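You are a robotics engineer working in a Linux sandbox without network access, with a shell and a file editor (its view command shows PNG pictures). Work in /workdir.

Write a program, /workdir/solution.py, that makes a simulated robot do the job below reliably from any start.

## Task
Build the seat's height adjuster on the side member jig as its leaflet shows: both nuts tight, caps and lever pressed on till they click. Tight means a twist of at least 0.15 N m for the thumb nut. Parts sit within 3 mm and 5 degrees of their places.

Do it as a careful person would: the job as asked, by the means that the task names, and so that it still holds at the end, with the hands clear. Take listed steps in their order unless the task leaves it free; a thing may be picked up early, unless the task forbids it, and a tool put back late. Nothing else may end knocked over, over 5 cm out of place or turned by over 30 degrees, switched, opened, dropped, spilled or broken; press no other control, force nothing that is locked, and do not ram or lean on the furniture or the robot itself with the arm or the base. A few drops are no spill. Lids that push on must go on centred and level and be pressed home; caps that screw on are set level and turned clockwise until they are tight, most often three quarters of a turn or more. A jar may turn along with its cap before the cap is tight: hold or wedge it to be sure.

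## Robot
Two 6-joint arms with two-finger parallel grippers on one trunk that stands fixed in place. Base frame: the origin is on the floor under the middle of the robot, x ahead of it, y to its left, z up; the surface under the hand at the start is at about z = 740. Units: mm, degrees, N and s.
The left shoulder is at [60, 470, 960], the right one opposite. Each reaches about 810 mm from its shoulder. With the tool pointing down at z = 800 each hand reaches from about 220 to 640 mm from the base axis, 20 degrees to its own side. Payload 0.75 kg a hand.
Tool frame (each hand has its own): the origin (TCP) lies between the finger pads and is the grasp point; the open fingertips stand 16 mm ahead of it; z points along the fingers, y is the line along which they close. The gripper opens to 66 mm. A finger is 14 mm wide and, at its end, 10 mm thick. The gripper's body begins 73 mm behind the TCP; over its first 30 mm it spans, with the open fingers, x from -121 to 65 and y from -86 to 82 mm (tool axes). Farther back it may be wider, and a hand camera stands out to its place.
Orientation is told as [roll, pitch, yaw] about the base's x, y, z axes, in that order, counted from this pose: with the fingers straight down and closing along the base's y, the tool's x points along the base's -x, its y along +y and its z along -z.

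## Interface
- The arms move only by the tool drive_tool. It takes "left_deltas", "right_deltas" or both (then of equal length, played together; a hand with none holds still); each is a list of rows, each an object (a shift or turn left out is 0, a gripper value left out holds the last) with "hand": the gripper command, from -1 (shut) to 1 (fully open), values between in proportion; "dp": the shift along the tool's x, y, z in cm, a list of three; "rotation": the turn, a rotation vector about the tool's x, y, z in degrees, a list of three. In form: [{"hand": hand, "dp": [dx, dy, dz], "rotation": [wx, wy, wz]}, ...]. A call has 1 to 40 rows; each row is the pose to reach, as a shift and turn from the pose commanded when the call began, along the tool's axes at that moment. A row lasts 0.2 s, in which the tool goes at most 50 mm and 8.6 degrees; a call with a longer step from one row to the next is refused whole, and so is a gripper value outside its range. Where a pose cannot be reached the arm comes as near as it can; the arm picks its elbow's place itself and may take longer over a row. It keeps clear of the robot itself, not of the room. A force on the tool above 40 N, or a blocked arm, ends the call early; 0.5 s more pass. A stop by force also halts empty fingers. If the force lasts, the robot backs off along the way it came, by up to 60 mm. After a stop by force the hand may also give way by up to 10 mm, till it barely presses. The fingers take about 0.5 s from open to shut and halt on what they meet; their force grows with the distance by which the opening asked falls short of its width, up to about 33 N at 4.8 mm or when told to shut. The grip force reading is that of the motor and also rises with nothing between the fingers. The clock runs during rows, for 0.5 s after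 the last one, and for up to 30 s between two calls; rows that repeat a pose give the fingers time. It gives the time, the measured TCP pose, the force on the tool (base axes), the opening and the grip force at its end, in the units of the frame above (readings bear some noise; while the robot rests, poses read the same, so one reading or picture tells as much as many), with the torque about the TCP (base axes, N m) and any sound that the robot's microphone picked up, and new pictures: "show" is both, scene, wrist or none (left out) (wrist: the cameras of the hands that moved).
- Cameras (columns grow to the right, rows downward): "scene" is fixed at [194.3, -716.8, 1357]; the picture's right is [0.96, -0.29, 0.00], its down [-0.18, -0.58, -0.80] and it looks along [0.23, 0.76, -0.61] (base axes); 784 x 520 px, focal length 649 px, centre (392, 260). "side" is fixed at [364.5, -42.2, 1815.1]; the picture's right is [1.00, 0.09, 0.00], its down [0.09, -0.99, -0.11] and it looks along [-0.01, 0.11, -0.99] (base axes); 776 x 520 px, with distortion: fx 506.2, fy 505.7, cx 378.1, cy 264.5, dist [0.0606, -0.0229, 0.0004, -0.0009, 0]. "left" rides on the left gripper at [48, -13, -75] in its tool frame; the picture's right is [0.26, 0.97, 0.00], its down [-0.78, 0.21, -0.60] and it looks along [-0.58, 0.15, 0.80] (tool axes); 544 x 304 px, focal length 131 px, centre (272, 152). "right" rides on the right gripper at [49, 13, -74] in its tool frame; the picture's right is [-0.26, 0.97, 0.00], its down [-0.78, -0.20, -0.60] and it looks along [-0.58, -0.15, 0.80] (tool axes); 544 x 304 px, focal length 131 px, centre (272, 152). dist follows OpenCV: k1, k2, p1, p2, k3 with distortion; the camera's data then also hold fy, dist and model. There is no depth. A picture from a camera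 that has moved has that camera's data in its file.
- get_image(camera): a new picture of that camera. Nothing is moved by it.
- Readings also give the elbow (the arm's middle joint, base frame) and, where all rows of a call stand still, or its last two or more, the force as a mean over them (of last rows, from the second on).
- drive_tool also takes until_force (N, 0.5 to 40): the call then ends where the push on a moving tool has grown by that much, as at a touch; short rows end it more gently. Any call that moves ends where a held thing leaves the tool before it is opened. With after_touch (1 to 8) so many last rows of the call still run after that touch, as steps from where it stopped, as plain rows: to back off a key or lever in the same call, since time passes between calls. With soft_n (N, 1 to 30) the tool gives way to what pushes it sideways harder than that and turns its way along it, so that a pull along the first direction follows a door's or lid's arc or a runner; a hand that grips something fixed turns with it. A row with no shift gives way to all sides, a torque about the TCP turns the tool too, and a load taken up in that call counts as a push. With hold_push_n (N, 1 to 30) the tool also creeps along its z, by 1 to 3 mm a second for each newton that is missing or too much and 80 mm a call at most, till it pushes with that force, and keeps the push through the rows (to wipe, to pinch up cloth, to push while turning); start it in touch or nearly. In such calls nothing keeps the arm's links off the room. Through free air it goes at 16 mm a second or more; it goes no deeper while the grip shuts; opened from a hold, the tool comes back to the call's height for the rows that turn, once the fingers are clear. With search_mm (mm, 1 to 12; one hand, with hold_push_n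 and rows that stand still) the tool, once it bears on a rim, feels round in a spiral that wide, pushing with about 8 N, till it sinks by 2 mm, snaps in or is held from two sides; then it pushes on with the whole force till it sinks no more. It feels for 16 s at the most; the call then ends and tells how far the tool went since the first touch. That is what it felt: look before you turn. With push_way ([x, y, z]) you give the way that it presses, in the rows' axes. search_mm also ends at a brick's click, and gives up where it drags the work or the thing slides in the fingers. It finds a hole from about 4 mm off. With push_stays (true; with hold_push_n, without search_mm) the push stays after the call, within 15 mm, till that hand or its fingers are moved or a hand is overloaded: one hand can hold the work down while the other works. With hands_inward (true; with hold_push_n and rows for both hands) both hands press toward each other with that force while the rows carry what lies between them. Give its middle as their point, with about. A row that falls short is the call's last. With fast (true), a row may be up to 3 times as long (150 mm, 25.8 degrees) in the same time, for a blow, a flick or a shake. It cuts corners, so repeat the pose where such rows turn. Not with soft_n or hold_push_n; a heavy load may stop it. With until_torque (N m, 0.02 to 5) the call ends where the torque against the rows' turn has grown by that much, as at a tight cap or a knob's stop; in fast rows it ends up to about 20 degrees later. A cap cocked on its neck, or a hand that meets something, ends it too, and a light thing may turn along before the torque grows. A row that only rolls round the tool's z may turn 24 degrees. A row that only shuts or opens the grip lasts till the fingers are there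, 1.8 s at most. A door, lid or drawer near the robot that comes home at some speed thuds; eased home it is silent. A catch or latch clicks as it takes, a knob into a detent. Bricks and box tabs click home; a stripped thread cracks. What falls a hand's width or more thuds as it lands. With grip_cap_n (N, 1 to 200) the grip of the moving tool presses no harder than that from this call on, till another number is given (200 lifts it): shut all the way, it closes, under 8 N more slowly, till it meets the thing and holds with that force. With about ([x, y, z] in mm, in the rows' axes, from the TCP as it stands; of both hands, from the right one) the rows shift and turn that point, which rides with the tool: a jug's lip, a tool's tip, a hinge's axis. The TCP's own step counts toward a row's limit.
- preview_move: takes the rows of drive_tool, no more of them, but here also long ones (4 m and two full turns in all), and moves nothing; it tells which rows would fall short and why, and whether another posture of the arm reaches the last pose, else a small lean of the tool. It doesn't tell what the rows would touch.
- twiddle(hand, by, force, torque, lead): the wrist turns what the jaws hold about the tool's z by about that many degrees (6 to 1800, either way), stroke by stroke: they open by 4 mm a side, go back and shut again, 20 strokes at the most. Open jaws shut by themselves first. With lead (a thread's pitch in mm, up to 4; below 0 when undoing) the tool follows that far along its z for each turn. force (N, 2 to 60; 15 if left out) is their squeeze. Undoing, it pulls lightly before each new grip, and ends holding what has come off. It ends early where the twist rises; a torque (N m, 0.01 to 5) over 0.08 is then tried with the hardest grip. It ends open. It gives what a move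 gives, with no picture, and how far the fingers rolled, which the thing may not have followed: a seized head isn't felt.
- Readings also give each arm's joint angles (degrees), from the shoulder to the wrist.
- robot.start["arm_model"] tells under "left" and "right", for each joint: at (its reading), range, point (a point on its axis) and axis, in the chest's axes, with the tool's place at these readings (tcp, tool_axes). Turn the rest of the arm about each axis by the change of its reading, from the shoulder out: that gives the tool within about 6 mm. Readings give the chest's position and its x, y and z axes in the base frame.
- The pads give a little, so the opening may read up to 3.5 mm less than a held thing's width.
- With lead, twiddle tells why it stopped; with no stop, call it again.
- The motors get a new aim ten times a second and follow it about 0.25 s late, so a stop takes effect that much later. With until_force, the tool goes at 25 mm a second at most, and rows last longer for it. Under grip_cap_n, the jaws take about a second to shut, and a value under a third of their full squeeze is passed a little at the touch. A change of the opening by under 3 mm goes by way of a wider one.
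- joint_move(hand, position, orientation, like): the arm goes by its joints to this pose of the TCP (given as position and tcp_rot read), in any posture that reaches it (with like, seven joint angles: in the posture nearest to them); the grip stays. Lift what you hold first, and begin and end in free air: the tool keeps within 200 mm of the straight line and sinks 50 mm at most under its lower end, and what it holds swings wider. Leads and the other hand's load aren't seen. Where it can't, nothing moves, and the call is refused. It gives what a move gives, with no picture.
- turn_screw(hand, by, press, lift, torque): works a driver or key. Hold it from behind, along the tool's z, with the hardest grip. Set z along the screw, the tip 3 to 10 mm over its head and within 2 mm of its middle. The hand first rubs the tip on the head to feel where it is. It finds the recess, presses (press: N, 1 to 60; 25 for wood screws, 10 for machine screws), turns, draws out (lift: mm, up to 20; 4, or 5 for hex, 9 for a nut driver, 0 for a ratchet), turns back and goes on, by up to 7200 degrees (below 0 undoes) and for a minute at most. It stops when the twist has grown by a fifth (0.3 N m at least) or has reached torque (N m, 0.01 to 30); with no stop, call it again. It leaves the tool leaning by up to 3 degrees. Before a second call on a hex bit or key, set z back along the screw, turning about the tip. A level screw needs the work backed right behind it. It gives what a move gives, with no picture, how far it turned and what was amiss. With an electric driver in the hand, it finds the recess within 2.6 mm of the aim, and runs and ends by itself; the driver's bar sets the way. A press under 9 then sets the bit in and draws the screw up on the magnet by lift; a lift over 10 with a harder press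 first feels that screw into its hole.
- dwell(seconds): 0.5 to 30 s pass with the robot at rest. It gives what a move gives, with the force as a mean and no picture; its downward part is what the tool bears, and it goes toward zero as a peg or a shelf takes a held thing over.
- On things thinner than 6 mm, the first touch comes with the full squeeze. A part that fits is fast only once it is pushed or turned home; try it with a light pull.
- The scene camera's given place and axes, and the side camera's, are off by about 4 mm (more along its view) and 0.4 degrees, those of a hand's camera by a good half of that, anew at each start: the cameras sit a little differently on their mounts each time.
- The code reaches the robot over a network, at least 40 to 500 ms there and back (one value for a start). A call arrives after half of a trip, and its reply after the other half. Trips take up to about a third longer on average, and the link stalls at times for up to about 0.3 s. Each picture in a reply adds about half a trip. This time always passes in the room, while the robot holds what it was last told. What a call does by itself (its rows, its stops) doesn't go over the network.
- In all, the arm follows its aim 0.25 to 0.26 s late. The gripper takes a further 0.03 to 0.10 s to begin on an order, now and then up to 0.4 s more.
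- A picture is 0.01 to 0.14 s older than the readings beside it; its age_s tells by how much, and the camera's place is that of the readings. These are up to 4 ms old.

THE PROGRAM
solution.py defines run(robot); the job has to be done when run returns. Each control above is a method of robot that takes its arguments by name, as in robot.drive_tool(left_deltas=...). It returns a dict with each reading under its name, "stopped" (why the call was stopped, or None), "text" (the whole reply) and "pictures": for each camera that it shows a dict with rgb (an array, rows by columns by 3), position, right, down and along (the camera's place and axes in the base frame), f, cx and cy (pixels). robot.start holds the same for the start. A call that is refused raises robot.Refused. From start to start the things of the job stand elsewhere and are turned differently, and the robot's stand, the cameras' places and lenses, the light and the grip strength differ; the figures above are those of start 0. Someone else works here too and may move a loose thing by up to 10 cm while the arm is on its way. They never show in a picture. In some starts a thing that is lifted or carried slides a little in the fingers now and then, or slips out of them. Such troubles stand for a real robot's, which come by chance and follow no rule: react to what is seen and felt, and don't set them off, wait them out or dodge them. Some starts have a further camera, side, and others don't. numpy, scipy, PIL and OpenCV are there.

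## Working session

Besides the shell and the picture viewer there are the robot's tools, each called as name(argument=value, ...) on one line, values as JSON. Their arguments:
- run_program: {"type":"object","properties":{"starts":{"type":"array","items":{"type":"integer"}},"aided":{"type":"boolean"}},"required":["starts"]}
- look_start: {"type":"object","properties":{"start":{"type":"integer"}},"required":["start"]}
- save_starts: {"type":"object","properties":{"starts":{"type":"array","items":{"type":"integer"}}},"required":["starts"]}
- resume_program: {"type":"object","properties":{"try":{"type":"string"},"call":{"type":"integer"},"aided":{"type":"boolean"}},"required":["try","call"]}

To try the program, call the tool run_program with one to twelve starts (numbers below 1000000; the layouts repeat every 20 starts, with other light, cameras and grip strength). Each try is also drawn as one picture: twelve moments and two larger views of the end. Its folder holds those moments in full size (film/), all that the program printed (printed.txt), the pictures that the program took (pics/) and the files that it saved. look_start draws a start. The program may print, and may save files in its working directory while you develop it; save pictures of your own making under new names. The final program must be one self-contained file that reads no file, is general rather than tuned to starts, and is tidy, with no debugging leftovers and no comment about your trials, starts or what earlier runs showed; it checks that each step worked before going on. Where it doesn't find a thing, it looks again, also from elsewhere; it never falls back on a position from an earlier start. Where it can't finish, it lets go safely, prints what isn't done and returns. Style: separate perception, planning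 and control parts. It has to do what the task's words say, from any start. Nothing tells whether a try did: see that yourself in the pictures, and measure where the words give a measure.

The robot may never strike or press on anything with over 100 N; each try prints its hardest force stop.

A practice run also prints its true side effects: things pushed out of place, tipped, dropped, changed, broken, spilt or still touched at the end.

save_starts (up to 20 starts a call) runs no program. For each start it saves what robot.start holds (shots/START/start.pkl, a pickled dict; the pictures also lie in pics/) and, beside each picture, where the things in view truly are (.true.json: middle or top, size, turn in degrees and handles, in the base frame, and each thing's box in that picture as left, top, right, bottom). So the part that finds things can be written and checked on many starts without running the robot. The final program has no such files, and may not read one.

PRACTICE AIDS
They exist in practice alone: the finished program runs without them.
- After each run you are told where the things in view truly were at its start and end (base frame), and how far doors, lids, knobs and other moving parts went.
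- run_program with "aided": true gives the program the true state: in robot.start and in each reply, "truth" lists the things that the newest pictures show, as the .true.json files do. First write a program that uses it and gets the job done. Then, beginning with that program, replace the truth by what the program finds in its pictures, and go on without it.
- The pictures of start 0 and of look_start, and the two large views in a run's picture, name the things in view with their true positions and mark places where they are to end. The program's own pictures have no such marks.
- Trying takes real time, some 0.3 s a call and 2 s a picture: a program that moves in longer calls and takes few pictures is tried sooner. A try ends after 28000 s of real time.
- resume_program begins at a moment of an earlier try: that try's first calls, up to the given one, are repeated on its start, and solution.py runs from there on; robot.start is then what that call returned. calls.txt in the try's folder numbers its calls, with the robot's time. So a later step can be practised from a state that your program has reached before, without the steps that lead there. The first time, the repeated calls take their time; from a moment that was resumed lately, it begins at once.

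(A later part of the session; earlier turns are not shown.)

```bash
cd /workdir && ls && wc -l src/*.py && diff -r src src_047
```

```text
ba.py
base.py
build.py
cal8.pkl
core.py
creep.npy
dev.py
dv.py
e1.py
e10.py
e11.py
e12.py
e13.py
e14.py
e15.py
e16.py
e17.py
e18.py
e19.py
e2.py
e20.py
e21.py
e22.py
e23.py
e24.py
e25.py
e26.py
e27.py
e28.py
e29.py
e3.py
e30.py
e31.py
e32.py
e33.py
e34.py
e4.py
e5.py
e6.py
e7.py
e8.py
e9.py
ed.py
f.sh
final.py
final_047.py
fing.py
fing2.py
fitlib.py
fr1.py
jigfit.py
jigs.pkl
kin1.pkl
kin1.py
kin2.py
kin3.py
lay.py
m1.py
mont.py
nt.sh
nuts.pkl
o88.txt
pfit.py
pics
pins.py
pins2.py
rect.py
runs
shots
solution.py
src
src_024
src_025
src_029
src_032
src_033
src_035
src_037
src_038
src_039
src_040
src_042
src_045
src_046
src_047
start0
t1.py
t10.out
t10.py
t10a.out
t10b.out
t10b.py
t11.py
t12.py
t13.py
t14.py
t15.py
t16.py
t17.py
t18.py
t19.py
t2.py
t20.py
t21.py
t22.py
t23.py
t24.py
t25.py
t26.py
t27.py
t28.py
t29.py
t3.py
t30.py
t31.py
t32.py
t33.py
t34.py
t35.py
t36.py
t37.py
t38.py
t39.py
t4.py
t40.py
t41.py
t42.py
t43.py
t44.py
t45.py
t46.py
t47.py
t48.py
t49.py
t5.py
t50.py
t51.py
t52.py
t53.py
t54.py
t55.py
t56.py
t57.py
t58.py
t59.py
t6.py
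t60.py
t61.py
t62.py
t63.py
t64.py
t65.py
t66.py
t67.py
t68.py
t69.py
t7.py
t70.py
t71.py
t72.py
t73.py
t74.py
t75.py
t75a.out
t75b.out
t76.py
t77.py
t78.py
t79.py
t8.py
t80.py
t81.py
t82.py
t83.py
t84.py
t85.py
t86.py
t87.py
t88.py
t89.py
t9.py
t90.py
t91.py
t92.py
t93.py
t94.py
t95.py
v
x1.py
x10.py
x11.py
x12.py
x13.py
x14.py
x15.py
x16.py
x17.py
x18.py
x19.py
x2.py
x20.py
x3.py
x4.py
x5.py
x6.py
x7.py
x8.py
x9.py
   154 src/s0_common.py
   327 src/s1_shapes.py
   226 src/s2_vision.py
   400 src/s3_find.py
   382 src/s4_plan.py
   281 src/s5_control.py
   126 src/s6_survey.py
   403 src/s7_hand.py
   153 src/s8_job.py
  2452 total
diff -r src/s4_plan.py src_047/s4_plan.py
201d200
<     HOLE_BEHIND = 8.0                       # the camera sees little of what is behind the fingers
217,219c216
<         holes = np.array([carry(inverse(hand), kind.holes) for hand in self.hands])
<         self.seat_prices = (np.minimum(self.rolling_prices, self.REGRASP)
<                             + self.HOLE_BEHIND * (holes[..., 0].max(1) < -25))
---
>         self.seat_prices = np.minimum(self.rolling_prices, self.REGRASP)
diff -r src/s7_hand.py src_047/s7_hand.py
244,250c244,245
<                 if self.rig.clicked or not seat.pressed:
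<                     return
<                 if seat.kind.large:     # it tips in the fingers if its hub has stayed on top
<                     self.handler.watch(load)
<                     note('watched', twist_between(goal, load.pose) / (1, 1, 1, DEG, DEG, DEG))
<                 height = load.height_over(goal)
<                 if height < seat.rest + 4 and self.holds(load.pose) or jammed and height < entered:
---
>                 down = load.height_over(goal) < seat.rest + 4
>                 if self.rig.clicked or not seat.pressed or jammed or down and self.holds(load.pose):
331c326
<         if self.seat.pressed and abs(load.held[0, 3]) < 25:     # pressed aside, it would jam
---
>         if self.seat.pressed:
371c366
<         if trusted and self.fast and not self.seat.kind.stored:
---
>         if trusted and (self.fast or self.seat.pressed) and not self.seat.kind.stored:
diff -r src/s8_job.py src_047/s8_job.py
98d97
<             self.last_seen = fitter.place[:3, 3]
```

```bash
cd /workdir && cat src/s4_plan.py
```

```text
# ======================================================================================
# Planning
# ======================================================================================

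LONGEST_SPAN = 601.5
TRAVEL_Z = 832.0


def hand_pose(x, y, z, yaw=0.0, tilt=0.0):
    """The tool pointing down, turned by yaw, with its fingers tilted away from its camera."""
    return pose((x, y, z), turn((0, 0, yaw)) @ turn((0, -tilt, 0)) @ TOOL_DOWN)


def within_reach(kinematics, tool, span=LONGEST_SPAN):
    """The pose, drawn toward the shoulder at its height as far as needed."""
    wrist = kinematics.wrist(tool)
    excess = np.hypot(*wrist[:2]) - np.sqrt(span ** 2 - wrist[2] ** 2)
    return pose(np.r_[-max(0, excess) * unit(wrist[:2]), 0]) @ tool


def sweep(kinematics, start, goal, pace):
    """Joints from one posture to another; the wrist goes straight and a load stays level."""
    first, last = kinematics.tool(start), kinematics.tool(goal)
    change = last[:3, :3] @ first[:3, :3].T
    rough = (goal - start) @ (1, 0, 0, 0, 0, -1)
    exact = np.arctan2(change[1, 0] - change[0, 1], change[0, 0] + change[1, 1])
    spin = rough + wrapped(exact - rough)
    rest = twist_between(level_pose(0, 0, 0, spin) @ first, last)[3:]
    turning = max(abs(goal - start)[3:].max(), abs(spin) + np.linalg.norm(rest))
    effort = max(np.linalg.norm(last[:3, 3] - first[:3, 3]) / pace, turning / (6 * DEG))
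    count = int(1.5 + 1.2 * effort)
    path = []
    for time in np.arange(1, count) / count:
        share = time - 0.5 * np.sin(2 * np.pi * time) / (2 * np.pi)
        axes = turn((0, 0, share * spin)) @ first[:3, :3] @ turn(share * rest)
        wrist = (1 - share) * kinematics.wrist(first) + share * kinematics.wrist(last)
        path.append(kinematics.joints(
            pose(kinematics.shoulder + wrist + kinematics.hand * axes[:, 2], axes)))
    return path + [goal]


def strain(calibration, side, tools):
    """How awkward poses are for an arm; infinite where it can't take them."""
    joints = np.moveaxis(calibration.readings(side, tools), -1, 0) / DEG
    _, shoulder, elbow, forearm, pitch, roll = joints
    possible = ((shoulder < 79.5) & (elbow > 19) & (elbow < 145) & (abs(forearm) < 70)
                & (pitch > 28) & (pitch < 118) & (abs(roll) < 155))
    span = calibration.kinematics[side].longest_span * np.cos(elbow * DEG / 2)
    cost = ((np.maximum(span - 535, 0) / 28) ** 2 + (np.maximum(span - 585, 0) / 5) ** 2
            + (forearm / 60) ** 2 + (roll / 200) ** 2)
    return np.where(possible, cost, np.inf)


def hand_points(gap):
    """Points on the fingers' ends at an opening and on the rest of the hand, in its own frame."""
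    def fingers(*sections):
        return [(x, sign * (gap / 2 + y), z) for z, back, front, thickness in sections
                for x in np.linspace(back, front, 3) for y in (0, thickness / 2, thickness)
                for sign in (1, -1)]

    ends = fingers((FINGERTIP_Z, -2, 8, 3), (13, -5, 9, 7), (6, -7, 11, 10), (-3, -10, 13, 13))
    body = fingers((-11, -12, 14, 16), (-20, -15, 16, 18), (-38, -22, 28, 42))
    body += [(x, y, -71) for x in (-27, 25) for y in np.linspace(-86, 86, 7)]
    body += [(x, y, -73) for x in (-121, -95, -60, 45, 65) for y in (-32, 0, 32)]
    return np.array(ends), np.array(body)


class Terrain:
    """How high things stand above the table, for keeping the hand clear of them.

    What was never seen as table is taken to rise away from the robot as the leaflet does.
    """
    PAD_TOP, SLOPE, SLIVER = 4.5, 2.0, 10.0
    STAND_EDGE, STAND_TOP = 188.0, 100.0
    HEADROOM, LOWEST_WAY = 13.0, 24.0
    LANDING = 14.0      # how far from the base plate a part lands that tumbles off its edge

    def __init__(self, scene, without=None):
        self.scene = scene
        self.table, pad = scene.ground(scene.loose)
        self.heights = np.where(pad & ~self.table, self.PAD_TOP, 0).astype(np.float32)
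        for shape, at in scene.things(without):
            own = shape.height_at(scene.local(at))
            self.heights = np.maximum(self.heights, (own + at[2, 3] - TABLE_Z) * (own > 0))
        known = self.table | (self.heights > 0)
        known = cv2.morphologyEx(known.astype(np.uint8), cv2.MORPH_CLOSE, np.ones((5, 5))) > 0
        columns = np.arange(known.shape[1])
        last_known = np.maximum.accumulate(np.where(known, columns, -1), axis=1)
        depth = (columns - last_known) * (last_known >= 0) * scene.CELL
        self.heights = np.maximum(self.heights, self.SLOPE * depth * (depth > self.SLIVER))
        self.heights[scene.places[..., 0] < self.STAND_EDGE] = self.STAND_TOP
        self.grown = {margin: self.dilated(self.heights, margin) for margin in (2, 6, 16)}

    def dilated(self, heights, margin):
        size = 2 * round(margin / self.scene.CELL) + 1
        return cv2.dilate(heights.astype(np.float32),
                          cv2.getStructuringElement(cv2.MORPH_ELLIPSE, (size, size)))

    def at(self, grid, points):
        cells = np.round((points[..., :2] - self.scene.places[0, 0]) / self.scene.CELL).astype(int)
        rows, columns = grid.shape
        return grid[cells[..., 1].clip(0, rows - 1), cells[..., 0].clip(0, columns - 1)]

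    def crowding(self, tools, gap):
        """A cost for coming near things with the hand; infinite where it would touch them."""
        cost = 0.0
        for points, margins in zip(hand_points(gap), ((2, 6), (6, 16))):
            places = points @ np.swapaxes(tools[..., :3, :3], -1, -2) + tools[..., None, :3, 3]
            for margin, price in zip(margins, (np.inf, 1.5)):
                room = places[..., 2] - TABLE_Z - self.at(self.grown[margin], places)
                cost = cost + np.where(room.min(-1) < 0, price, 0)
        return cost

    def props_up(self, part):
        """Whether a part that lies below the pins touches something on which it may lean."""
        foot, rim = part.pose[2, 3] - TABLE_Z, carry(part.pose, part.kind.shape.points)
        return foot < PIN_TOP and self.at(self.grown[2], rim).max() > foot + 3

    def leaves_room(self, shape, at):
        """Whether nothing stands above the foot of a shape, or close beside it."""
        return self.at(self.grown[6], carry(at, shape.points)).max() < at[2, 3] - TABLE_Z + 0.5

    def route(self, tools, points, hand):
        """Lifts a way until these points of the tool clear everything; gives its corners.

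        Between corners the wrist goes straight, a hand's length behind the tool.
        """
        places = points @ np.swapaxes(tools[:, :3, :3], 1, 2) + tools[:, None, :3, 3]
        floor = np.clip(self.at(self.grown[16], places) + self.HEADROOM, self.LOWEST_WAY, None)
        lifts = (TABLE_Z + floor - places[..., 2]).max(1).clip(0, 110)
        gone = np.r_[0, np.linalg.norm(np.diff(places[..., :2], axis=0), axis=2).mean(1).cumsum()]
        heights = (tools[:, 2, 3] + lifts - 0.7 * abs(gone[:, None] - gone)).max(1)
        corners, wrists = [0], heights - hand * tools[:, 2, 2]
        for last in range(2, len(tools)):
            ends, stretch = [corners[-1], last], slice(corners[-1], last)
            excess = np.interp(gone[stretch], gone[ends], wrists[ends]) - wrists[stretch]
            if excess.min() < -2 or excess.max() > 10:
                corners.append(last - 1)
        return [raised(tools[k], heights[k] - tools[k, 2, 3]) for k in corners + [-1]]

    def resting_places(self, kind):
        """Poses between the arms at which a part can be put down: on the table or on the jig."""
        shape = kind.shape
        grid = np.mgrid[-140:140:4, -140:140:4].reshape(2, -1).T
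        footprint = np.c_[grid, 0 * grid[:, 0]][shape.height_at(grid) > 0]
        spots = np.mgrid[250:560:15, -270:271:15].reshape(2, -1).T
        ledges = [(x, y, 0) for x in (-65, 0, 15, 30, 45, 60) for y in range(-105, 125, 15)]
        ledges = carry(self.scene.calibration.jig, ledges)[:, :2]
        edge = self.dilated(~self.table & (self.heights == 0), 30) > 0
        places = []
        for yaw in np.arange(0, kind.period or 0.1, 15 * DEG):
            at = level_pose(0, 0, 0, yaw) @ level_pose(*-shape.middle, 0)
            under = carry(at, footprint)[:, :2] + spots[:, None]
            free = (self.at(self.grown[16], under) == 0).all(1) & ~self.at(edge, under).any(1)
            places += [level_pose(*spot, TABLE_Z) @ at for spot in spots[free]]
            under = carry(at, footprint)[:, :2] + ledges[:, None]
            borne = (abs(self.at(self.heights, under) - MEMBER_TOP) < 0.5).mean(1)
            free = self.at(self.grown[6], under).max(1) < MEMBER_TOP + 0.5
            places += [level_pose(*spot, TABLE_Z + MEMBER_TOP) @ at
                       for spot in ledges[free & (borne > (0.8 if kind.period else 0.99))]]
        return np.array(places).reshape(-1, 4, 4)

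    def brinks(self):
        """Poses on bare table that face an end of the base plate, where that is bare too."""
        places = self.scene.calibration.jig @ np.array(
            [level_pose(x, end * (BASE_END + self.LANDING), 0, -end * np.pi / 2)
             for x in range(-70, 75, 5) for end in (1, -1)])
        grid = np.mgrid[-20:26:3, -15:16:3, 0:1].reshape(3, -1).T
        allowed = (BASE_TOP + 1.5) * (grid[:, 0] > self.LANDING - 4)
        return places[[(self.at(self.heights, carry(at, grid)) <= allowed).all() for at in places]]


@dataclass
class Leg:
    """One pick and place. The hand's pose is given in the part's frame at either end."""
    cost: float
    side: str = ""
    width: float = 0.0
    picking: np.ndarray = None
    placing: np.ndarray = None
    spin: np.ndarray = None     # how the part is turned on its target
    rest: np.ndarray = None     # where it is put down for another grasp, if it must be
    sliding: bool = False       # whether it is slid there
    origin: np.ndarray = None   # where it lay
    becomes: Kind = None        # for a toppled part: how it will lie
    tip: np.ndarray = field(default_factory=pose)   # and how it is tipped up for that


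def cheapest(*legs):
    return min(legs, key=lambda leg: leg.cost, default=Leg(np.inf))


class Planner:
    """Chooses how to take one part to its seat, by way of a resting place if need be."""
    TILTS = np.array([0, 3, 6, 9, 12, 15, 18, 24, 30, 35, 40, 44, -8, -16, -24]) * DEG
    FARTHEST_BACK = -31 * DEG
    AWKWARD_TILT, AWKWARD_ROLLING = 16 * DEG, 9 * DEG
    PICK_PLAY, PLACE_PLAY = 15.0, 8.0       # a cramped pick makes do with the smaller
    HOLE_BEHIND = 8.0                       # the camera sees little of what is behind the fingers
    SLIDING, REGRASP, CRAMPED, SPARE, ROUNDABOUT = 2.0, 5.0, 12.0, 25.0, 30.0

    def __init__(self, scene, part, grips=None, failures=0):
        """After failures the prices are shuffled, so that other grasps get their turn."""
        self.scene, self.calibration, self.part = scene, scene.calibration, part
        self.terrain, kind = Terrain(scene, part), part.kind
        tilts = np.r_[self.TILTS, self.FARTHEST_BACK] if kind.righted else self.TILTS
        grasps = [(*grip, tilt, grip in kind.spares)
                  for grip in grips or kind.grips + kind.spares for tilt in tilts]
        x, y, heights, yaws, self.widths, tilts, spare = np.transpose(grasps)
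        self.hands = np.array(list(map(self.hand, x, y, heights, yaws * DEG, tilts)))
        self.prices = ((tilts / self.AWKWARD_TILT) ** 2 + 0.1 * heights + self.SPARE * spare
                       + 0.04 * np.hypot(x - kind.balance[0], y - kind.balance[1])
                       + np.random.default_rng(failures).random(len(grasps)) * max(0, failures - 1))
        self.rolling_prices = (tilts / self.AWKWARD_ROLLING) ** 2 * (kind is NUT)
        holes = np.array([carry(inverse(hand), kind.holes) for hand in self.hands])
        self.seat_prices = (np.minimum(self.rolling_prices, self.REGRASP)
                            + self.HOLE_BEHIND * (holes[..., 0].max(1) < -25))
        self.drop = max(0, 1 - heights.min())
        self.spins = self.ways = kind.spins
        self.way_prices = np.zeros(len(self.spins))
        if kind.large and part.pose[2, 3] > TABLE_Z + 3:
            rolls = np.array([0, 4, -4, 8, -8, 12, -12])
            self.ways = np.array([pose(axes=turn((roll * DEG, 0, 0))) for roll in rolls])
            self.way_prices = abs(rolls) * 0.5

    @staticmethod
    def hand(x, y, height, yaw, tilt):
        """The hand that pinches at x, y with the lower corner of its fingertips at that height."""
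        pinch = 1.0 + 3.0 * max(tilt, 0) / (30 * DEG)
        dip = max((7.8 - pinch) * np.sin(tilt), (-1.8 - pinch) * np.sin(tilt))
        return hand_pose(x, y, height + dip, yaw, tilt) @ pose((-pinch, 0, -FINGERTIP_Z))

    def costs(self, side, at, ways, rise, play=None):
        """The cost of each grasp, taken each way round, at poses of the part.

        With the fingers' play given, nearness to other things is counted too.
        """
        tools = at[..., None, None, :, :] @ ways[:, None] @ self.hands
        cost = np.maximum(strain(self.calibration, side, tools),
                          strain(self.calibration, side, raised(tools, rise))) + self.prices / 2
        for width in set(self.widths) if play else ():
            chosen = np.isfinite(cost) & (self.widths == width)
            cost[chosen] += np.min([self.terrain.crowding(tools[chosen], min(width + each, 66))
                                    + self.CRAMPED * (each < play)
                                    for each in {play, self.PLACE_PLAY}], axis=0)
        return cost

    def leg(self, start, ways, way_prices, goal, rise, end_prices=0.0):
        legs = []
        for side in SIDES:
            picks = self.costs(side, start, ways, 15, self.PICK_PLAY) + way_prices[:, None]
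            places = self.costs(side, goal, self.spins, rise, self.PLACE_PLAY)
            totals = picks.min(0) + places.min(0) + end_prices
            best = totals.argmin()
            hand = self.hands[best]
            legs.append(Leg(totals[best], side, self.widths[best],
                            ways[picks[:, best].argmin()] @ hand, hand,
                            self.spins[places[:, best].argmin()]))
        return cheapest(*legs)

    def level_leg(self, start, goal, rise, end_prices=0.0):
        return self.leg(start, self.spins, np.zeros(len(self.spins)), goal, rise, end_prices)

    def ledge_prices(self, rests):
        """A small part that falls off the jig's top gets into its gaps, a bush out of sight."""
        kind = self.part.kind
        return (rests[:, 2, 3] > TABLE_Z) * (0 if kind.large else 8 if kind is BUSH else 1.5)

    def in_place(self):
        """The best grasp for a part that is to stay where it is."""
        return self.level_leg(self.part.pose, self.part.pose, 15, self.rolling_prices)

    def lifting(self, start, goal, rise):
        """The next leg through the air, toward a goal that is entered from `rise` above it."""
        best = self.leg(start, self.ways, self.way_prices, goal, rise, self.seat_prices)
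        if best.cost > self.REGRASP + 1:
            best = cheapest(best, self.by_resting_place(start, goal, rise, best.cost))
        return best

    def first_leg(self, goal, rise):
        """The next leg toward a goal; a part that lies far off may first be slid nearer."""
        part = self.part
        best = self.lifting(part.pose, goal, rise)
        moved_on_pad = part.pose[2, 3] > TABLE_Z + 5 and self.scene.pad.any()
        for slide in () if moved_on_pad or part.pose[2, 2] < 0.998 else part.kind.slides:
            rest = part.pose @ slide
            if self.terrain.leaves_room(part.kind.shape, rest):
                leg = Planner(self.scene, part, part.kind.tugs).level_leg(part.pose, rest, 15)
                leg.cost = leg.cost / 2 + self.SLIDING + self.lifting(rest, goal, rise).cost
                best = cheapest(best, replace(leg, rest=rest, sliding=True))
        return best

    def nearest_rest(self, leg, tool):
        """Ends a leg at an easy resting place near a pose of the tool, else at its origin.

        A part that will not be upright yet is laid so that the hand can right it from there.
        """
        kind = leg.becomes or self.part.kind
        rests, spins = self.terrain.resting_places(kind), kind.spins
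        if leg.becomes and self.part.kind.tumbles:
            rests, spins = self.terrain.brinks(), spins[:1]
        elif self.part.kind.righted:
            rests = rests[rests[:, 2, 3] == TABLE_Z]
        hand = leg.tip @ leg.placing
        hands = [raised(hand, max(0, 1 - carry(hand, hand_points(leg.width)[0])[:, 2].min()))]
        if kind.righted:
            hands.append(self.hand(*kind.grips[0][:3], np.pi, self.TILTS.max()))
        tools = rests[:, None, None] @ spins[:, None] @ np.array(hands)
        costs = (strain(self.calibration, leg.side, raised(tools, 15)).sum(-1)
                 + self.ledge_prices(rests)[:, None]
                 + np.linalg.norm(tools[..., 0, :3, 3] - tool[:3, 3], axis=-1) / 100
                 + np.linalg.norm(tools[..., 0, :3, :3] - tool[:3, :3], axis=(-2, -1)))
        for index in np.argsort(costs, axis=None)[:3000]:
            rest, spin = np.unravel_index(index, costs.shape)
            if np.isfinite(costs[rest, spin]) and not np.any(self.terrain.crowding(
                    tools[rest, spin], leg.width + self.PLACE_PLAY)):
                leg.rest, leg.spin = rests[rest], spins[spin]
                return
        leg.rest, leg.spin = leg.origin, leg.picking @ inverse(leg.placing)

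    def righting(self):
        """The leg that tips a toppled part back, far enough for it to fall the rest of the way.

        The hand leans one way to grip it and the other way to set it down. Where it cannot lean
        far enough, the part is only laid better. A part that needs half a turn is set on the edge
        of the base plate, and makes the rest of it as it tumbles off.
        """
        kind, legs, backward = self.part.kind, [], self.hands[:, 0, 0] > 0
        leans = np.arctan2(-self.hands[:, 0, 2], -self.hands[:, 2, 2])
        angles = leans + np.where(backward, -self.FARTHEST_BACK, self.TILTS.max())
        left = abs(kind.tipping - angles)
        enough = (left < (115 if kind.tumbles else 30) * DEG) & (abs(self.hands[:, 1, 1]) > 0.9)
        prices = np.where(enough, left / (2 * DEG), 25 + 45 * kind.tumbles)
        for side, chosen in product(SIDES, (enough & backward, enough & ~backward, ~enough)):
            picks = self.costs(side, self.part.pose, self.ways, 15, self.PICK_PLAY)
            picks += np.where(chosen, prices, np.inf)
            way, best = np.unravel_index(picks.argmin(), picks.shape)
            leg = Leg(picks[way, best], side, self.widths[best], self.ways[way] @ self.hands[best],
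                      self.hands[best])
            if enough[best]:
                middle = np.array([0, 0, kind.righted.shape.top / 2 + 7.5 * np.sin(left[best])])
                middle += np.array([Terrain.LANDING + 0.5, 0, BASE_TOP]) * kind.tumbles
                leg.tip = (pose(middle, turn((0, -angles[best], 0)))
                           @ pose((0, 0, -kind.shape.top / 2)))
                leg.becomes = kind.righted
            if leg.cost < cheapest(*legs).cost:
                self.nearest_rest(leg, self.part.pose @ leg.picking)
                legs += [leg] * (leg.rest is not None)
        return cheapest(*legs)

    def by_resting_place(self, start, goal, rise, limit):
        """The leg to the best place for a new grasp, which may be the first of two such places."""
        rests = self.terrain.resting_places(self.part.kind)
        picks, places, holds = [], [], []
        for side in SIDES:
            picks.append(self.costs(side, start, self.ways, 15, self.PICK_PLAY))
            places.append(self.costs(side, goal, self.spins, rise, self.PLACE_PLAY)
                          + self.seat_prices)
            holds.append(np.vstack([self.costs(side, batch, self.spins, 15).min(1)
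                                    for batch in np.array_split(rests, 1 + len(rests) // 500)]))
        holds = np.hstack(holds)
        there = (holds + (np.hstack(picks) + self.way_prices[:, None]).min(0)).min(1)
        onward = (holds + np.hstack(places).min(0)).min(1)
        by_second_rest = (holds + onward[:, None]).min(0, initial=np.inf)
        roundabout = (holds + by_second_rest).min(1) + self.ROUNDABOUT
        moves = np.linalg.norm((rests - start) @ (30, 0, 0, 1), axis=1)
        detours = self.REGRASP + np.where(moves > 8, moves / 400, np.inf) + self.ledge_prices(rests)
        best, bounds = Leg(np.inf), there + np.minimum(onward, roundabout) + detours
        for index in np.argsort(bounds)[:200]:
            if bounds[index] >= min(limit, best.cost):
                break
            rest = rests[index]
            leg = self.leg(start, self.ways, self.way_prices, raised(rest, self.drop), 15)
            after = self.level_leg(rest, goal, rise, self.seat_prices)
            if np.isinf(after.cost):
                after = self.level_leg(rest, rest, 15, roundabout[index])
            cramped = self.terrain.crowding(rest @ after.picking, after.width + self.PICK_PLAY)
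            leg.cost, leg.rest = leg.cost + after.cost + 2 * cramped + detours[index], rest
            best = cheapest(best, leg)
        return best
```

```bash
cd /workdir && cat src/s7_hand.py
```

```text
@dataclass
class Load:
    """A part in a hand; `held` is its pose in the tool's frame."""
    arm: Arm
    part: Part
    leg: Leg
    held: np.ndarray
    pushed: bool = False    # against something, so that it may have slid up between the fingers

    @property
    def pose(self):
        return self.arm.tool @ self.held

    def height_over(self, goal):
        return self.pose[2, 3] - goal[2, 3]

    def tool_for(self, goal, height=0.0):
        return raised(goal, height) @ inverse(self.held)


class Handler:
    """Picks parts up and sets them down, watching them with the hand's camera."""
    SLIDES = [pose(PINCH + (x, 0, z), turn((0, angle * DEG, 0))) @ pose(-PINCH)
              for x in (0, -4, 4) for z in (0, -4, 4, 8) for angle in (0, -7, 7, -14, 14, -22, 22)]

    def __init__(self, rig, scene):
        self.rig, self.scene, self.load = rig, scene, None

    def find(self, part, view):
        """Takes in a view from above; gives the part as it is known then."""
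        self.scene.update(view)
        near = [each for each in self.scene.loose_of(part.kind)
                if np.linalg.norm((each.pose - part.pose)[:3, 3]) < 8]
        if not near:
            raise Trouble(f"the {part.kind.name} is not where it was")
        return self.recognise(near[0], view, part.kind, part.pose, FROM_ABOVE)

    def recognise(self, part, view, kind, before, postures):
        """Refits a part, and makes sure that it lies the way for which its grasp was planned."""
        if (part := self.scene.refit(part, view, postures)) is None:
            raise Trouble(f"the {kind.name} is not where it was")
        turned = wrapped(yaw_of(part.pose) - yaw_of(before))
        if kind.period:
            part.turn_by(level_pose(0, 0, 0, -kind.period * round(turned / kind.period)))
        ahead, _, upright = (part.pose * before)[:3, :3].sum(0)
        if part.kind is not kind or (kind.period and (ahead < 0.95 or upright < 0.994)):
            raise Trouble(f"the {kind.name} does not lie as it seemed to")
        return part

    def confirm(self, part, view):
        if not self.scene.track(part, view):
            self.scene.loose.remove(part)
            raise Trouble(f"the {part.kind.name} is not where it was")

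    @staticmethod
    def opening_for(part, leg, terrain):
        """The widest opening for which there is room round a part."""
        for play, rise in ((Planner.PICK_PLAY, 1.5), (Planner.PLACE_PLAY, 3)):
            opening = min(66, leg.width + play)
            if np.isfinite(terrain.crowding(raised(part.pose @ leg.picking, rise), opening - 2)):
                return opening
        raise Trouble(f"something has come in the way of the {part.kind.name}")

    def pick(self, part, leg):
        """Grips a part."""
        arm, hand = self.rig.use(leg.side), leg.picking
        tool = part.pose @ hand
        overhead = pose(-30 * unit(tool[:3, 0] * (1, 1, 0))) @ tool
        arm.move(arm.aloft(arm.tool), arm.aloft(overhead), gap=66)
        part = self.find(part, arm.look())
        terrain = Terrain(self.scene, part)
        opening = self.opening_for(part, leg, terrain)
        askew = part.kind is NUT and part.agreement < 0.8 and terrain.props_up(part)
        hover = raised(part.pose @ hand, part.kind.shape.top - carry(hand, PINCH)[2] + 8)
        arm.move(arm.aloft(hover), raised(hover, 12), hover, gap=opening)
        if part.kind in FROM_ASLANT:
            part = self.recognise(part, arm.look(), part.kind, part.pose, FROM_ASLANT)
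        else:
            self.confirm(part, arm.look())
        tool = part.pose @ hand
        arm.approach(raised(tool, 4.5 * (part.kind is BUSH)), [PINCH], 1.5, 1.1)
        if part.kind is BUSH:       # half shut, the fingertips find their depth on its flange
            note('bush at', (carry(arm.tool, PINCH) - carry(tool, PINCH)))
            arm.open(leg.width + 4.5)
            note('half shut', (carry(arm.tool, PINCH) - carry(tool, PINCH)), arm.gap)
            arm.lower(max(0.5, (arm.tool - tool)[2, 3] + 1.2))
            note('flange', (carry(arm.tool, PINCH) - carry(part.pose @ hand, PINCH)), arm.gap, arm.force)
        arm.grip(arm.FIRM if part.kind.period else arm.GENTLE)
        if arm.gap > leg.width + 1:
            arm.grip()
        if abs(arm.gap + 1.2 - leg.width) > 3.5:
            raise Trouble(f"the fingers missed the {part.kind.name}")
        closing = arm.tool[:3, 1]
        miss = (carry(arm.tool, PINCH) - carry(part.pose @ hand, PINCH)) @ closing
        part.pose = pose(miss * closing * (1, 1, 0)) @ part.pose
        leg.origin = part.pose
        part.turn_by(hand @ inverse(leg.placing))
        part.loosen((0.6, 0.6, 0.2), 1.5)
        self.confirm(part, arm.look())
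        self.scene.vacate(part)
        self.load = Load(arm, part, leg, inverse(arm.tool) @ part.pose)
        if askew:
            raise Trouble(f"the {part.kind.name} seems to lie askew")
        return self.load

    def watch(self, load):
        """Sees how a part lies in the hand, where it may have slid; gives the view."""
        view, part, before = load.arm.look(), load.part, load.part.agreement
        part.pose = load.pose
        part.loosen(0.3, 1.5)
        if not self.scene.track(part, view) or part.agreement < before - 0.15:
            highest = np.inf if load.pushed else load.pose[2, 3] + 1.5
            guesses = [load.arm.tool @ slide @ load.held for slide in self.SLIDES]
            best = self.scene.best_fit(part.kind, [at for at in guesses if at[2, 3] < highest],
                                       view, 1.5, 3)
            note('SLID?', before, part.agreement, best.agreement, twist_between(load.pose, best.pose) / (1, 1, 1, DEG, DEG, DEG))
            if best.agreement > max(part.agreement + 0.12, 0.5) and best.pose[2, 3] < highest:
                part.pose, part.doubt, part.agreement = best.pose, best.doubt, best.agreement
            elif part.agreement < 0.35:
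                raise Trouble(f"the {part.kind.name} is not seen in the hand")
        load.held = inverse(load.arm.tool) @ part.pose
        return view

    def carry_over(self, load, hover):
        """Takes the load to a pose of the tool, no higher than is needed."""
        arm, kind = load.arm, load.part.kind
        underside = carry(load.held, kind.shape.points * (1, 1, 0) - (0, 0, kind.sag))
        points = np.vstack([underside, *hand_points(arm.gap)])
        way = arm.way_to(raised(hover, 8))
        corners = Terrain(self.scene).route(way, points, arm.kinematics.hand)
        note('route', *[np.round(carry(each, PINCH) - (0, 0, TABLE_Z)) for each in corners])
        arm.move(corners[0], *corners, hover, pace=10 if kind.sag else 26)

    def let_go(self, load):
        load.arm.open(min(66, load.leg.width + Planner.PLACE_PLAY))
        self.load = None

    @staticmethod
    def withdraw(arm, part):
        arm.move(raised(arm.tool, part.kind.shape.top + 12), pace=15)

    def leave(self, load):
        """Lets go of the load at its resting place, and notes that it lies there."""
        leg = load.leg
        place, kind = load.pose @ inverse(leg.tip), leg.becomes or load.part.kind
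        self.let_go(load)
        yaw = yaw_of(place) if kind.period else 0.0
        part = Part(kind, level_pose(*place[:2, 3], leg.rest[2, 3], yaw))
        part.loosen((2, 2, 0.6), (0.1, 0.1, 3))
        self.scene.loose.append(part)
        self.withdraw(load.arm, part)

    def slide(self, load):
        """Draws the load along its support, taking no more than the weight off it."""
        load.arm.move(load.tool_for(load.leg.rest, 1), pace=6)
        note('slid', twist_between(load.leg.rest, load.pose) / (1, 1, 1, DEG, DEG, DEG), load.arm.force)
        self.leave(load)

    def put_down(self, load):
        """Sets the load on its resting place, or lets go just above if the fingers reach lower."""
        arm, leg = load.arm, load.leg
        goal = leg.rest @ leg.spin @ leg.tip
        tips = carry(load.tool_for(goal), hand_points(arm.gap)[0])[:, 2].min()
        goal = raised(goal, max(0, leg.rest[2, 3] + 1 - tips))
        self.carry_over(load, load.tool_for(goal, 12))
        with suppress(Trouble):
            self.watch(load)
        arm.move(load.tool_for(goal, 3), pace=8)
        arm.lower(load.height_over(goal) + 1)
        self.leave(load)

    def free_hand(self, seat):
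        """Empties and lifts the hand after trouble: a part stays on its seat, or is put down."""
        arm, load, self.load = self.rig.active, self.load, None
        if (load and arm.holding and not load.leg.sliding
                and not seat.takes(load.pose, self.rig.calibration.jig, play=9)):
            Planner(self.scene, load.part).nearest_rest(load.leg, arm.tool)
            self.put_down(load)
            return
        if arm.opening < arm.gap + 5:
            arm.open(min(66, arm.gap + 9))
        arm.move(raised(arm.tool, 25), arm.aloft(raised(arm.tool, 25)), pace=15)


class Fitter:
    """Mounts a part on one seat, and checks that it sits right and holds."""
    LEAD, STROKE, TIGHT, STEEPEST = 1.25, 150 * DEG, 0.21, 17 * DEG
    FEELERS = ((0, 0), (0, 0), (1.1, 0), (-1.1, 0), (0, 1.1), (0, -1.1), (0, 0), (2, 0), (-2, 0))

    def __init__(self, handler, seat):
        self.handler, self.rig, self.scene, self.seat = handler, handler.rig, handler.scene, seat
        self.rig.clicked, self.tight, self.turn_left = False, False, None
        self.stroke, self.visited = self.STROKE, False
        self.place = self.rig.calibration.jig @ seat.pose

    @property
    def fast(self):
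        return self.rig.clicked if self.seat.pressed else self.tight or self.seat.kind is not NUT

    def holds(self, at):
        return self.seat.takes(at, self.rig.calibration.jig)

    # ---- with the part in the hand

    def line_up(self, load, height, tolerance, aside=(0, 0)):
        """Brings the load's holes just over their pins, or a little aside; gives the goal seen."""
        self.place = self.scene.jig_as_seen(self.handler.watch(load), load.part) @ self.seat.pose
        spin, period = yaw_of(inverse(self.place) @ load.pose), self.seat.kind.period
        goal = self.place @ level_pose(0, 0, 0, period * round(spin / period) if period else spin)
        note('miss', twist_between(goal, load.pose) / (1, 1, 1, DEG, DEG, DEG), 'held', load.held[:3, 3])
        tool = load.tool_for(goal, height + 2.5)
        load.arm.approach(pose(tool[:3, :2] @ aside * (1, 1, 0)) @ tool,
                          carry(load.held, self.seat.kind.holes), tolerance, 1.8)
        note('entry', (load.pose - goal)[:3, 3])
        return goal

    def sink(self, load, goal, height, enough):
        """Lowers the load toward a height over its goal; tells whether it got low enough."""
        for _ in range(2):
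            if load.height_over(goal) > enough and not self.rig.clicked:
                load.arm.lower(load.height_over(goal) - height)
                load.pushed = True
        return self.rig.clicked or load.height_over(goal) <= enough

    def thread(self, load):
        """Lowers a part over its pins until it rests; feels round for them if it lands on top."""
        arm, seat, jammed = load.arm, self.seat, False
        entered = max(seat.entry - 2.5, (seat.entry + seat.rest) / 2)
        if not self.holds(load.pose):
            self.handler.carry_over(load, load.tool_for(self.place @ load.leg.spin, seat.clear + 9))
            if seat.clear > seat.entry:
                self.line_up(load, seat.clear, 1.5)
        if not seat.kind.period:
            arm.grip()
        for aside in self.FEELERS:
            goal = self.line_up(load, seat.entry, 0.65, aside)
            on = self.sink(load, goal, max(seat.entry - 6, seat.rest - 1.5), entered)
            note('in', (load.pose - goal)[:3, 3], arm.force)
            if on and self.holds(load.pose):
                self.sink(load, goal, seat.rest - 1.5, seat.rest + 1.2)
                note('down', (load.pose - goal)[:3, 3], arm.force, self.rig.clicked)
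                if self.rig.clicked or not seat.pressed:
                    return
                if seat.kind.large:     # it tips in the fingers if its hub has stayed on top
                    self.handler.watch(load)
                    note('watched', twist_between(goal, load.pose) / (1, 1, 1, DEG, DEG, DEG))
                height = load.height_over(goal)
                if height < seat.rest + 4 and self.holds(load.pose) or jammed and height < entered:
                    return
                jammed = True
            arm.move(raised(arm.tool, seat.entry + 6 - load.height_over(goal)), pace=7)
        arm.move(raised(arm.tool, seat.clear - seat.entry + 5), pace=7)
        raise Trouble(f"the {seat.name} would not go on")

    def press(self, arm, *forces):
        """Presses down harder and harder, until there is a click."""
        for force in forces:
            if not self.rig.clicked:
                arm.push(force)
                note('push', force, carry(arm.tool, PINCH) - self.place[:3, 3], arm.force, self.rig.clicked)

    def screw(self, load):
        """Runs a nut down its stud, stroke by stroke, until the fingers slip on it.

        A tilted hand pries at the nut except near the roll with which it came, so the last
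        strokes are short ones about that roll, and all are shorter after an interruption.
        """
        arm, tool, firm = load.arm, load.arm.tool, 0
        level, slant = arm.joints[5], np.linalg.norm(tool[:2, 2])
        tool = pose(self.place[:3, 3] - carry(tool, (0, 0, FINGERTIP_Z - 5)) + (0, 0, 5)) @ tool
        note('span', np.linalg.norm(arm.kinematics.wrist(tool)), 'level', level / DEG, 'slant', slant / DEG, 'left', self.turn_left / DEG)
        stroke, self.stroke = self.stroke, max(40 * DEG, 0.6 * self.stroke)
        if self.turn_left > 2 * stroke and level < self.STROKE:
            arm.roll_to(min(level + stroke, self.STROKE))
            self.turn_left -= arm.joints[5] - level
        for _ in range(40):
            half = np.clip(self.turn_left / 2, 30 * DEG, stroke)
            middle = np.clip(level, half - self.STROKE, self.STROKE - half)
            dip = slant * (20 if half > 35 * DEG else 14)   # of the lower finger as it goes round
            rise = self.LEAD * max(0, self.turn_left) / (2 * np.pi)
            stance = raised(tool, max(2 + dip + 5 * slant, 4 + rise + 6 * slant))
            arm.hold(stance)
            self.handler.let_go(load)
            if (arm.tool - tool)[2, 3] < dip + 1.5:
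                note('  low', (arm.tool - tool)[2, 3], dip)
                arm.lower((arm.tool - stance)[2, 3])
                arm.hold(stance)
            arm.roll_to(middle - half)
            note('  return', half / DEG, carry(arm.tool, PINCH) - self.place[:3, 3], arm.force)
            arm.grip()
            twists, near_end = [], self.turn_left < 90 * DEG
            self.turn_left -= 2 * half
            for share in (-0.25, 0.15, 0.55, 0.9) if near_end else (1,):
                arm.roll_to(middle + share * half)
                twists.append(arm.twist)
                if abs(arm.gap + 1.5 - load.leg.width) > 4:
                    raise Trouble("the fingers slid off the nut")
            note('  twists', np.array(twists), arm.force)
            firm += near_end and np.mean(twists) > 0.6 * self.TIGHT
            if firm > 3 or firm > 1 and max(twists) > self.TIGHT:
                self.tight = True
                return
        raise Trouble("the nut did not get tight")

    def start_nut(self, load):
        """Screws a nut on; a steeply tilted hand only starts it, and leaves it for a new grasp."""
        arm, per_mm = load.arm, 2 * np.pi / self.LEAD
        if self.holds(load.pose):
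            if self.turn_left is None:
                self.turn_left = per_mm * max(0, load.height_over(self.place) - 1.5)
            arm.grip()
            arm.push(8)
            return self.screw(load)
        self.thread(load)
        self.turn_left = per_mm * (self.seat.rest - 0.3)
        if np.linalg.norm(arm.tool[:2, 2]) < self.STEEPEST:
            return self.screw(load)
        arm.roll_to(arm.joints[5] + 40 * DEG)
        self.turn_left -= 40 * DEG
        return None

    def fit(self, load):
        """Mounts a part that is in the hand, and draws the hand away."""
        self.visited = True
        if self.seat.kind is NUT:
            self.start_nut(load)
        else:
            self.thread(load)
        if self.seat.pressed and abs(load.held[0, 3]) < 25:     # pressed aside, it would jam
            self.press(load.arm, 10, 15)
        self.handler.let_go(load)
        self.handler.withdraw(load.arm, load.part)

    # ---- with the hand empty

    def look_at_seat(self, ahead):
        """Looks down at the seat from the arm's own side, with it so far ahead of the camera."""
        arm, (x, y, z) = self.rig.active, self.place[:3, 3]
        way = unit((self.place[:3, 3] - arm.kinematics.shoulder) * (1, 1, 0))
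        tool = hand_pose(x, y, z + 45, np.arctan2(way[1], way[0]))
        arm.move(arm.aloft(arm.tool), arm.aloft(pose((48 - ahead) * way) @ tool), gap=66)
        return arm.look()

    def part_in(self, view, thorough):
        """The part as this view shows it on the seat, or None; and whether it sits right."""
        seat, kind = self.seat, self.seat.kind
        place = self.scene.jig_as_seen(view) @ seat.pose if thorough else self.place
        guesses = [place]
        if thorough:
            guesses += [raised(place, height) for height in np.arange(3, seat.clear + 1, 3)]
        if thorough and seat.kind.stored:
            guesses += [raised(place, abs(lift) / 2) @ pose(axes=turn((0, lift / 100, 0)))
                        for lift in (-14, -7, 7, 14)]
        part = self.scene.best_fit(kind, guesses, view, (1, 1, 2), 2, favour=0.06)
        misses = carry(part.pose, kind.holes) - carry(place, kind.holes)
        turned = np.linalg.norm(twist_between(place, part.pose)[3:])
        note('SEATED', seat.name, thorough, part.agreement, *misses, turned / DEG, self.rig.reply['t'])
        if (part.agreement < (0.6 if thorough else 0.45) or part.coloured(view) < 0.3
                or not self.holds(part.pose)):
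            return None, False
        return part, np.linalg.norm(misses, axis=1).max() < 3.2 and turned < 5 * DEG

    def inspect(self, trusted):
        """Gives the part on the seat, or None, and whether it sits right.

        The view from where the hand is will do if the fitting went well, though not for a
        link, either end of which may have caught on its collar.
        """
        if trusted and self.fast and not self.seat.kind.stored:
            part, right = self.part_in(self.rig.active.look(), thorough=False)
            if right:
                return part, True
        findings = [self.part_in(self.look_at_seat(ahead), thorough=True) for ahead in (70, 20)]
        findings = [(part, right) for part, right in findings if part]
        return min(findings, key=lambda finding: finding[1], default=(None, False))

    def press_home(self, part):
        """Presses on a part with the fingertips, right over its pin."""
        leg = Planner(self.scene, part, part.kind.pushes).in_place()
        if np.isinf(leg.cost):
            return
        arm, tool = self.rig.use(leg.side), part.pose @ leg.picking
        arm.move(arm.aloft(arm.tool), arm.aloft(raised(tool, 16)), raised(tool, 12), gap=leg.width)
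        arm.approach(raised(tool, 5), [PINCH], 1.2, 1.5)
        arm.lower(5)
        self.press(arm, 12, 18, 24, 27)
        self.handler.withdraw(arm, part)

    def settle(self, trusted):
        """Tells whether the seat is filled for good; a part that is only on it counts as loose."""
        part, right = self.inspect(trusted)
        if part and self.seat.pressed and not self.fast:
            self.press_home(part)
            part, right = self.inspect(trusted=False)
        if right and self.fast:
            part.pose = self.rig.calibration.jig @ self.seat.pose
            self.scene.mounted.append(part)
            return True
        if part:
            self.scene.loose.append(part)
        return False
```

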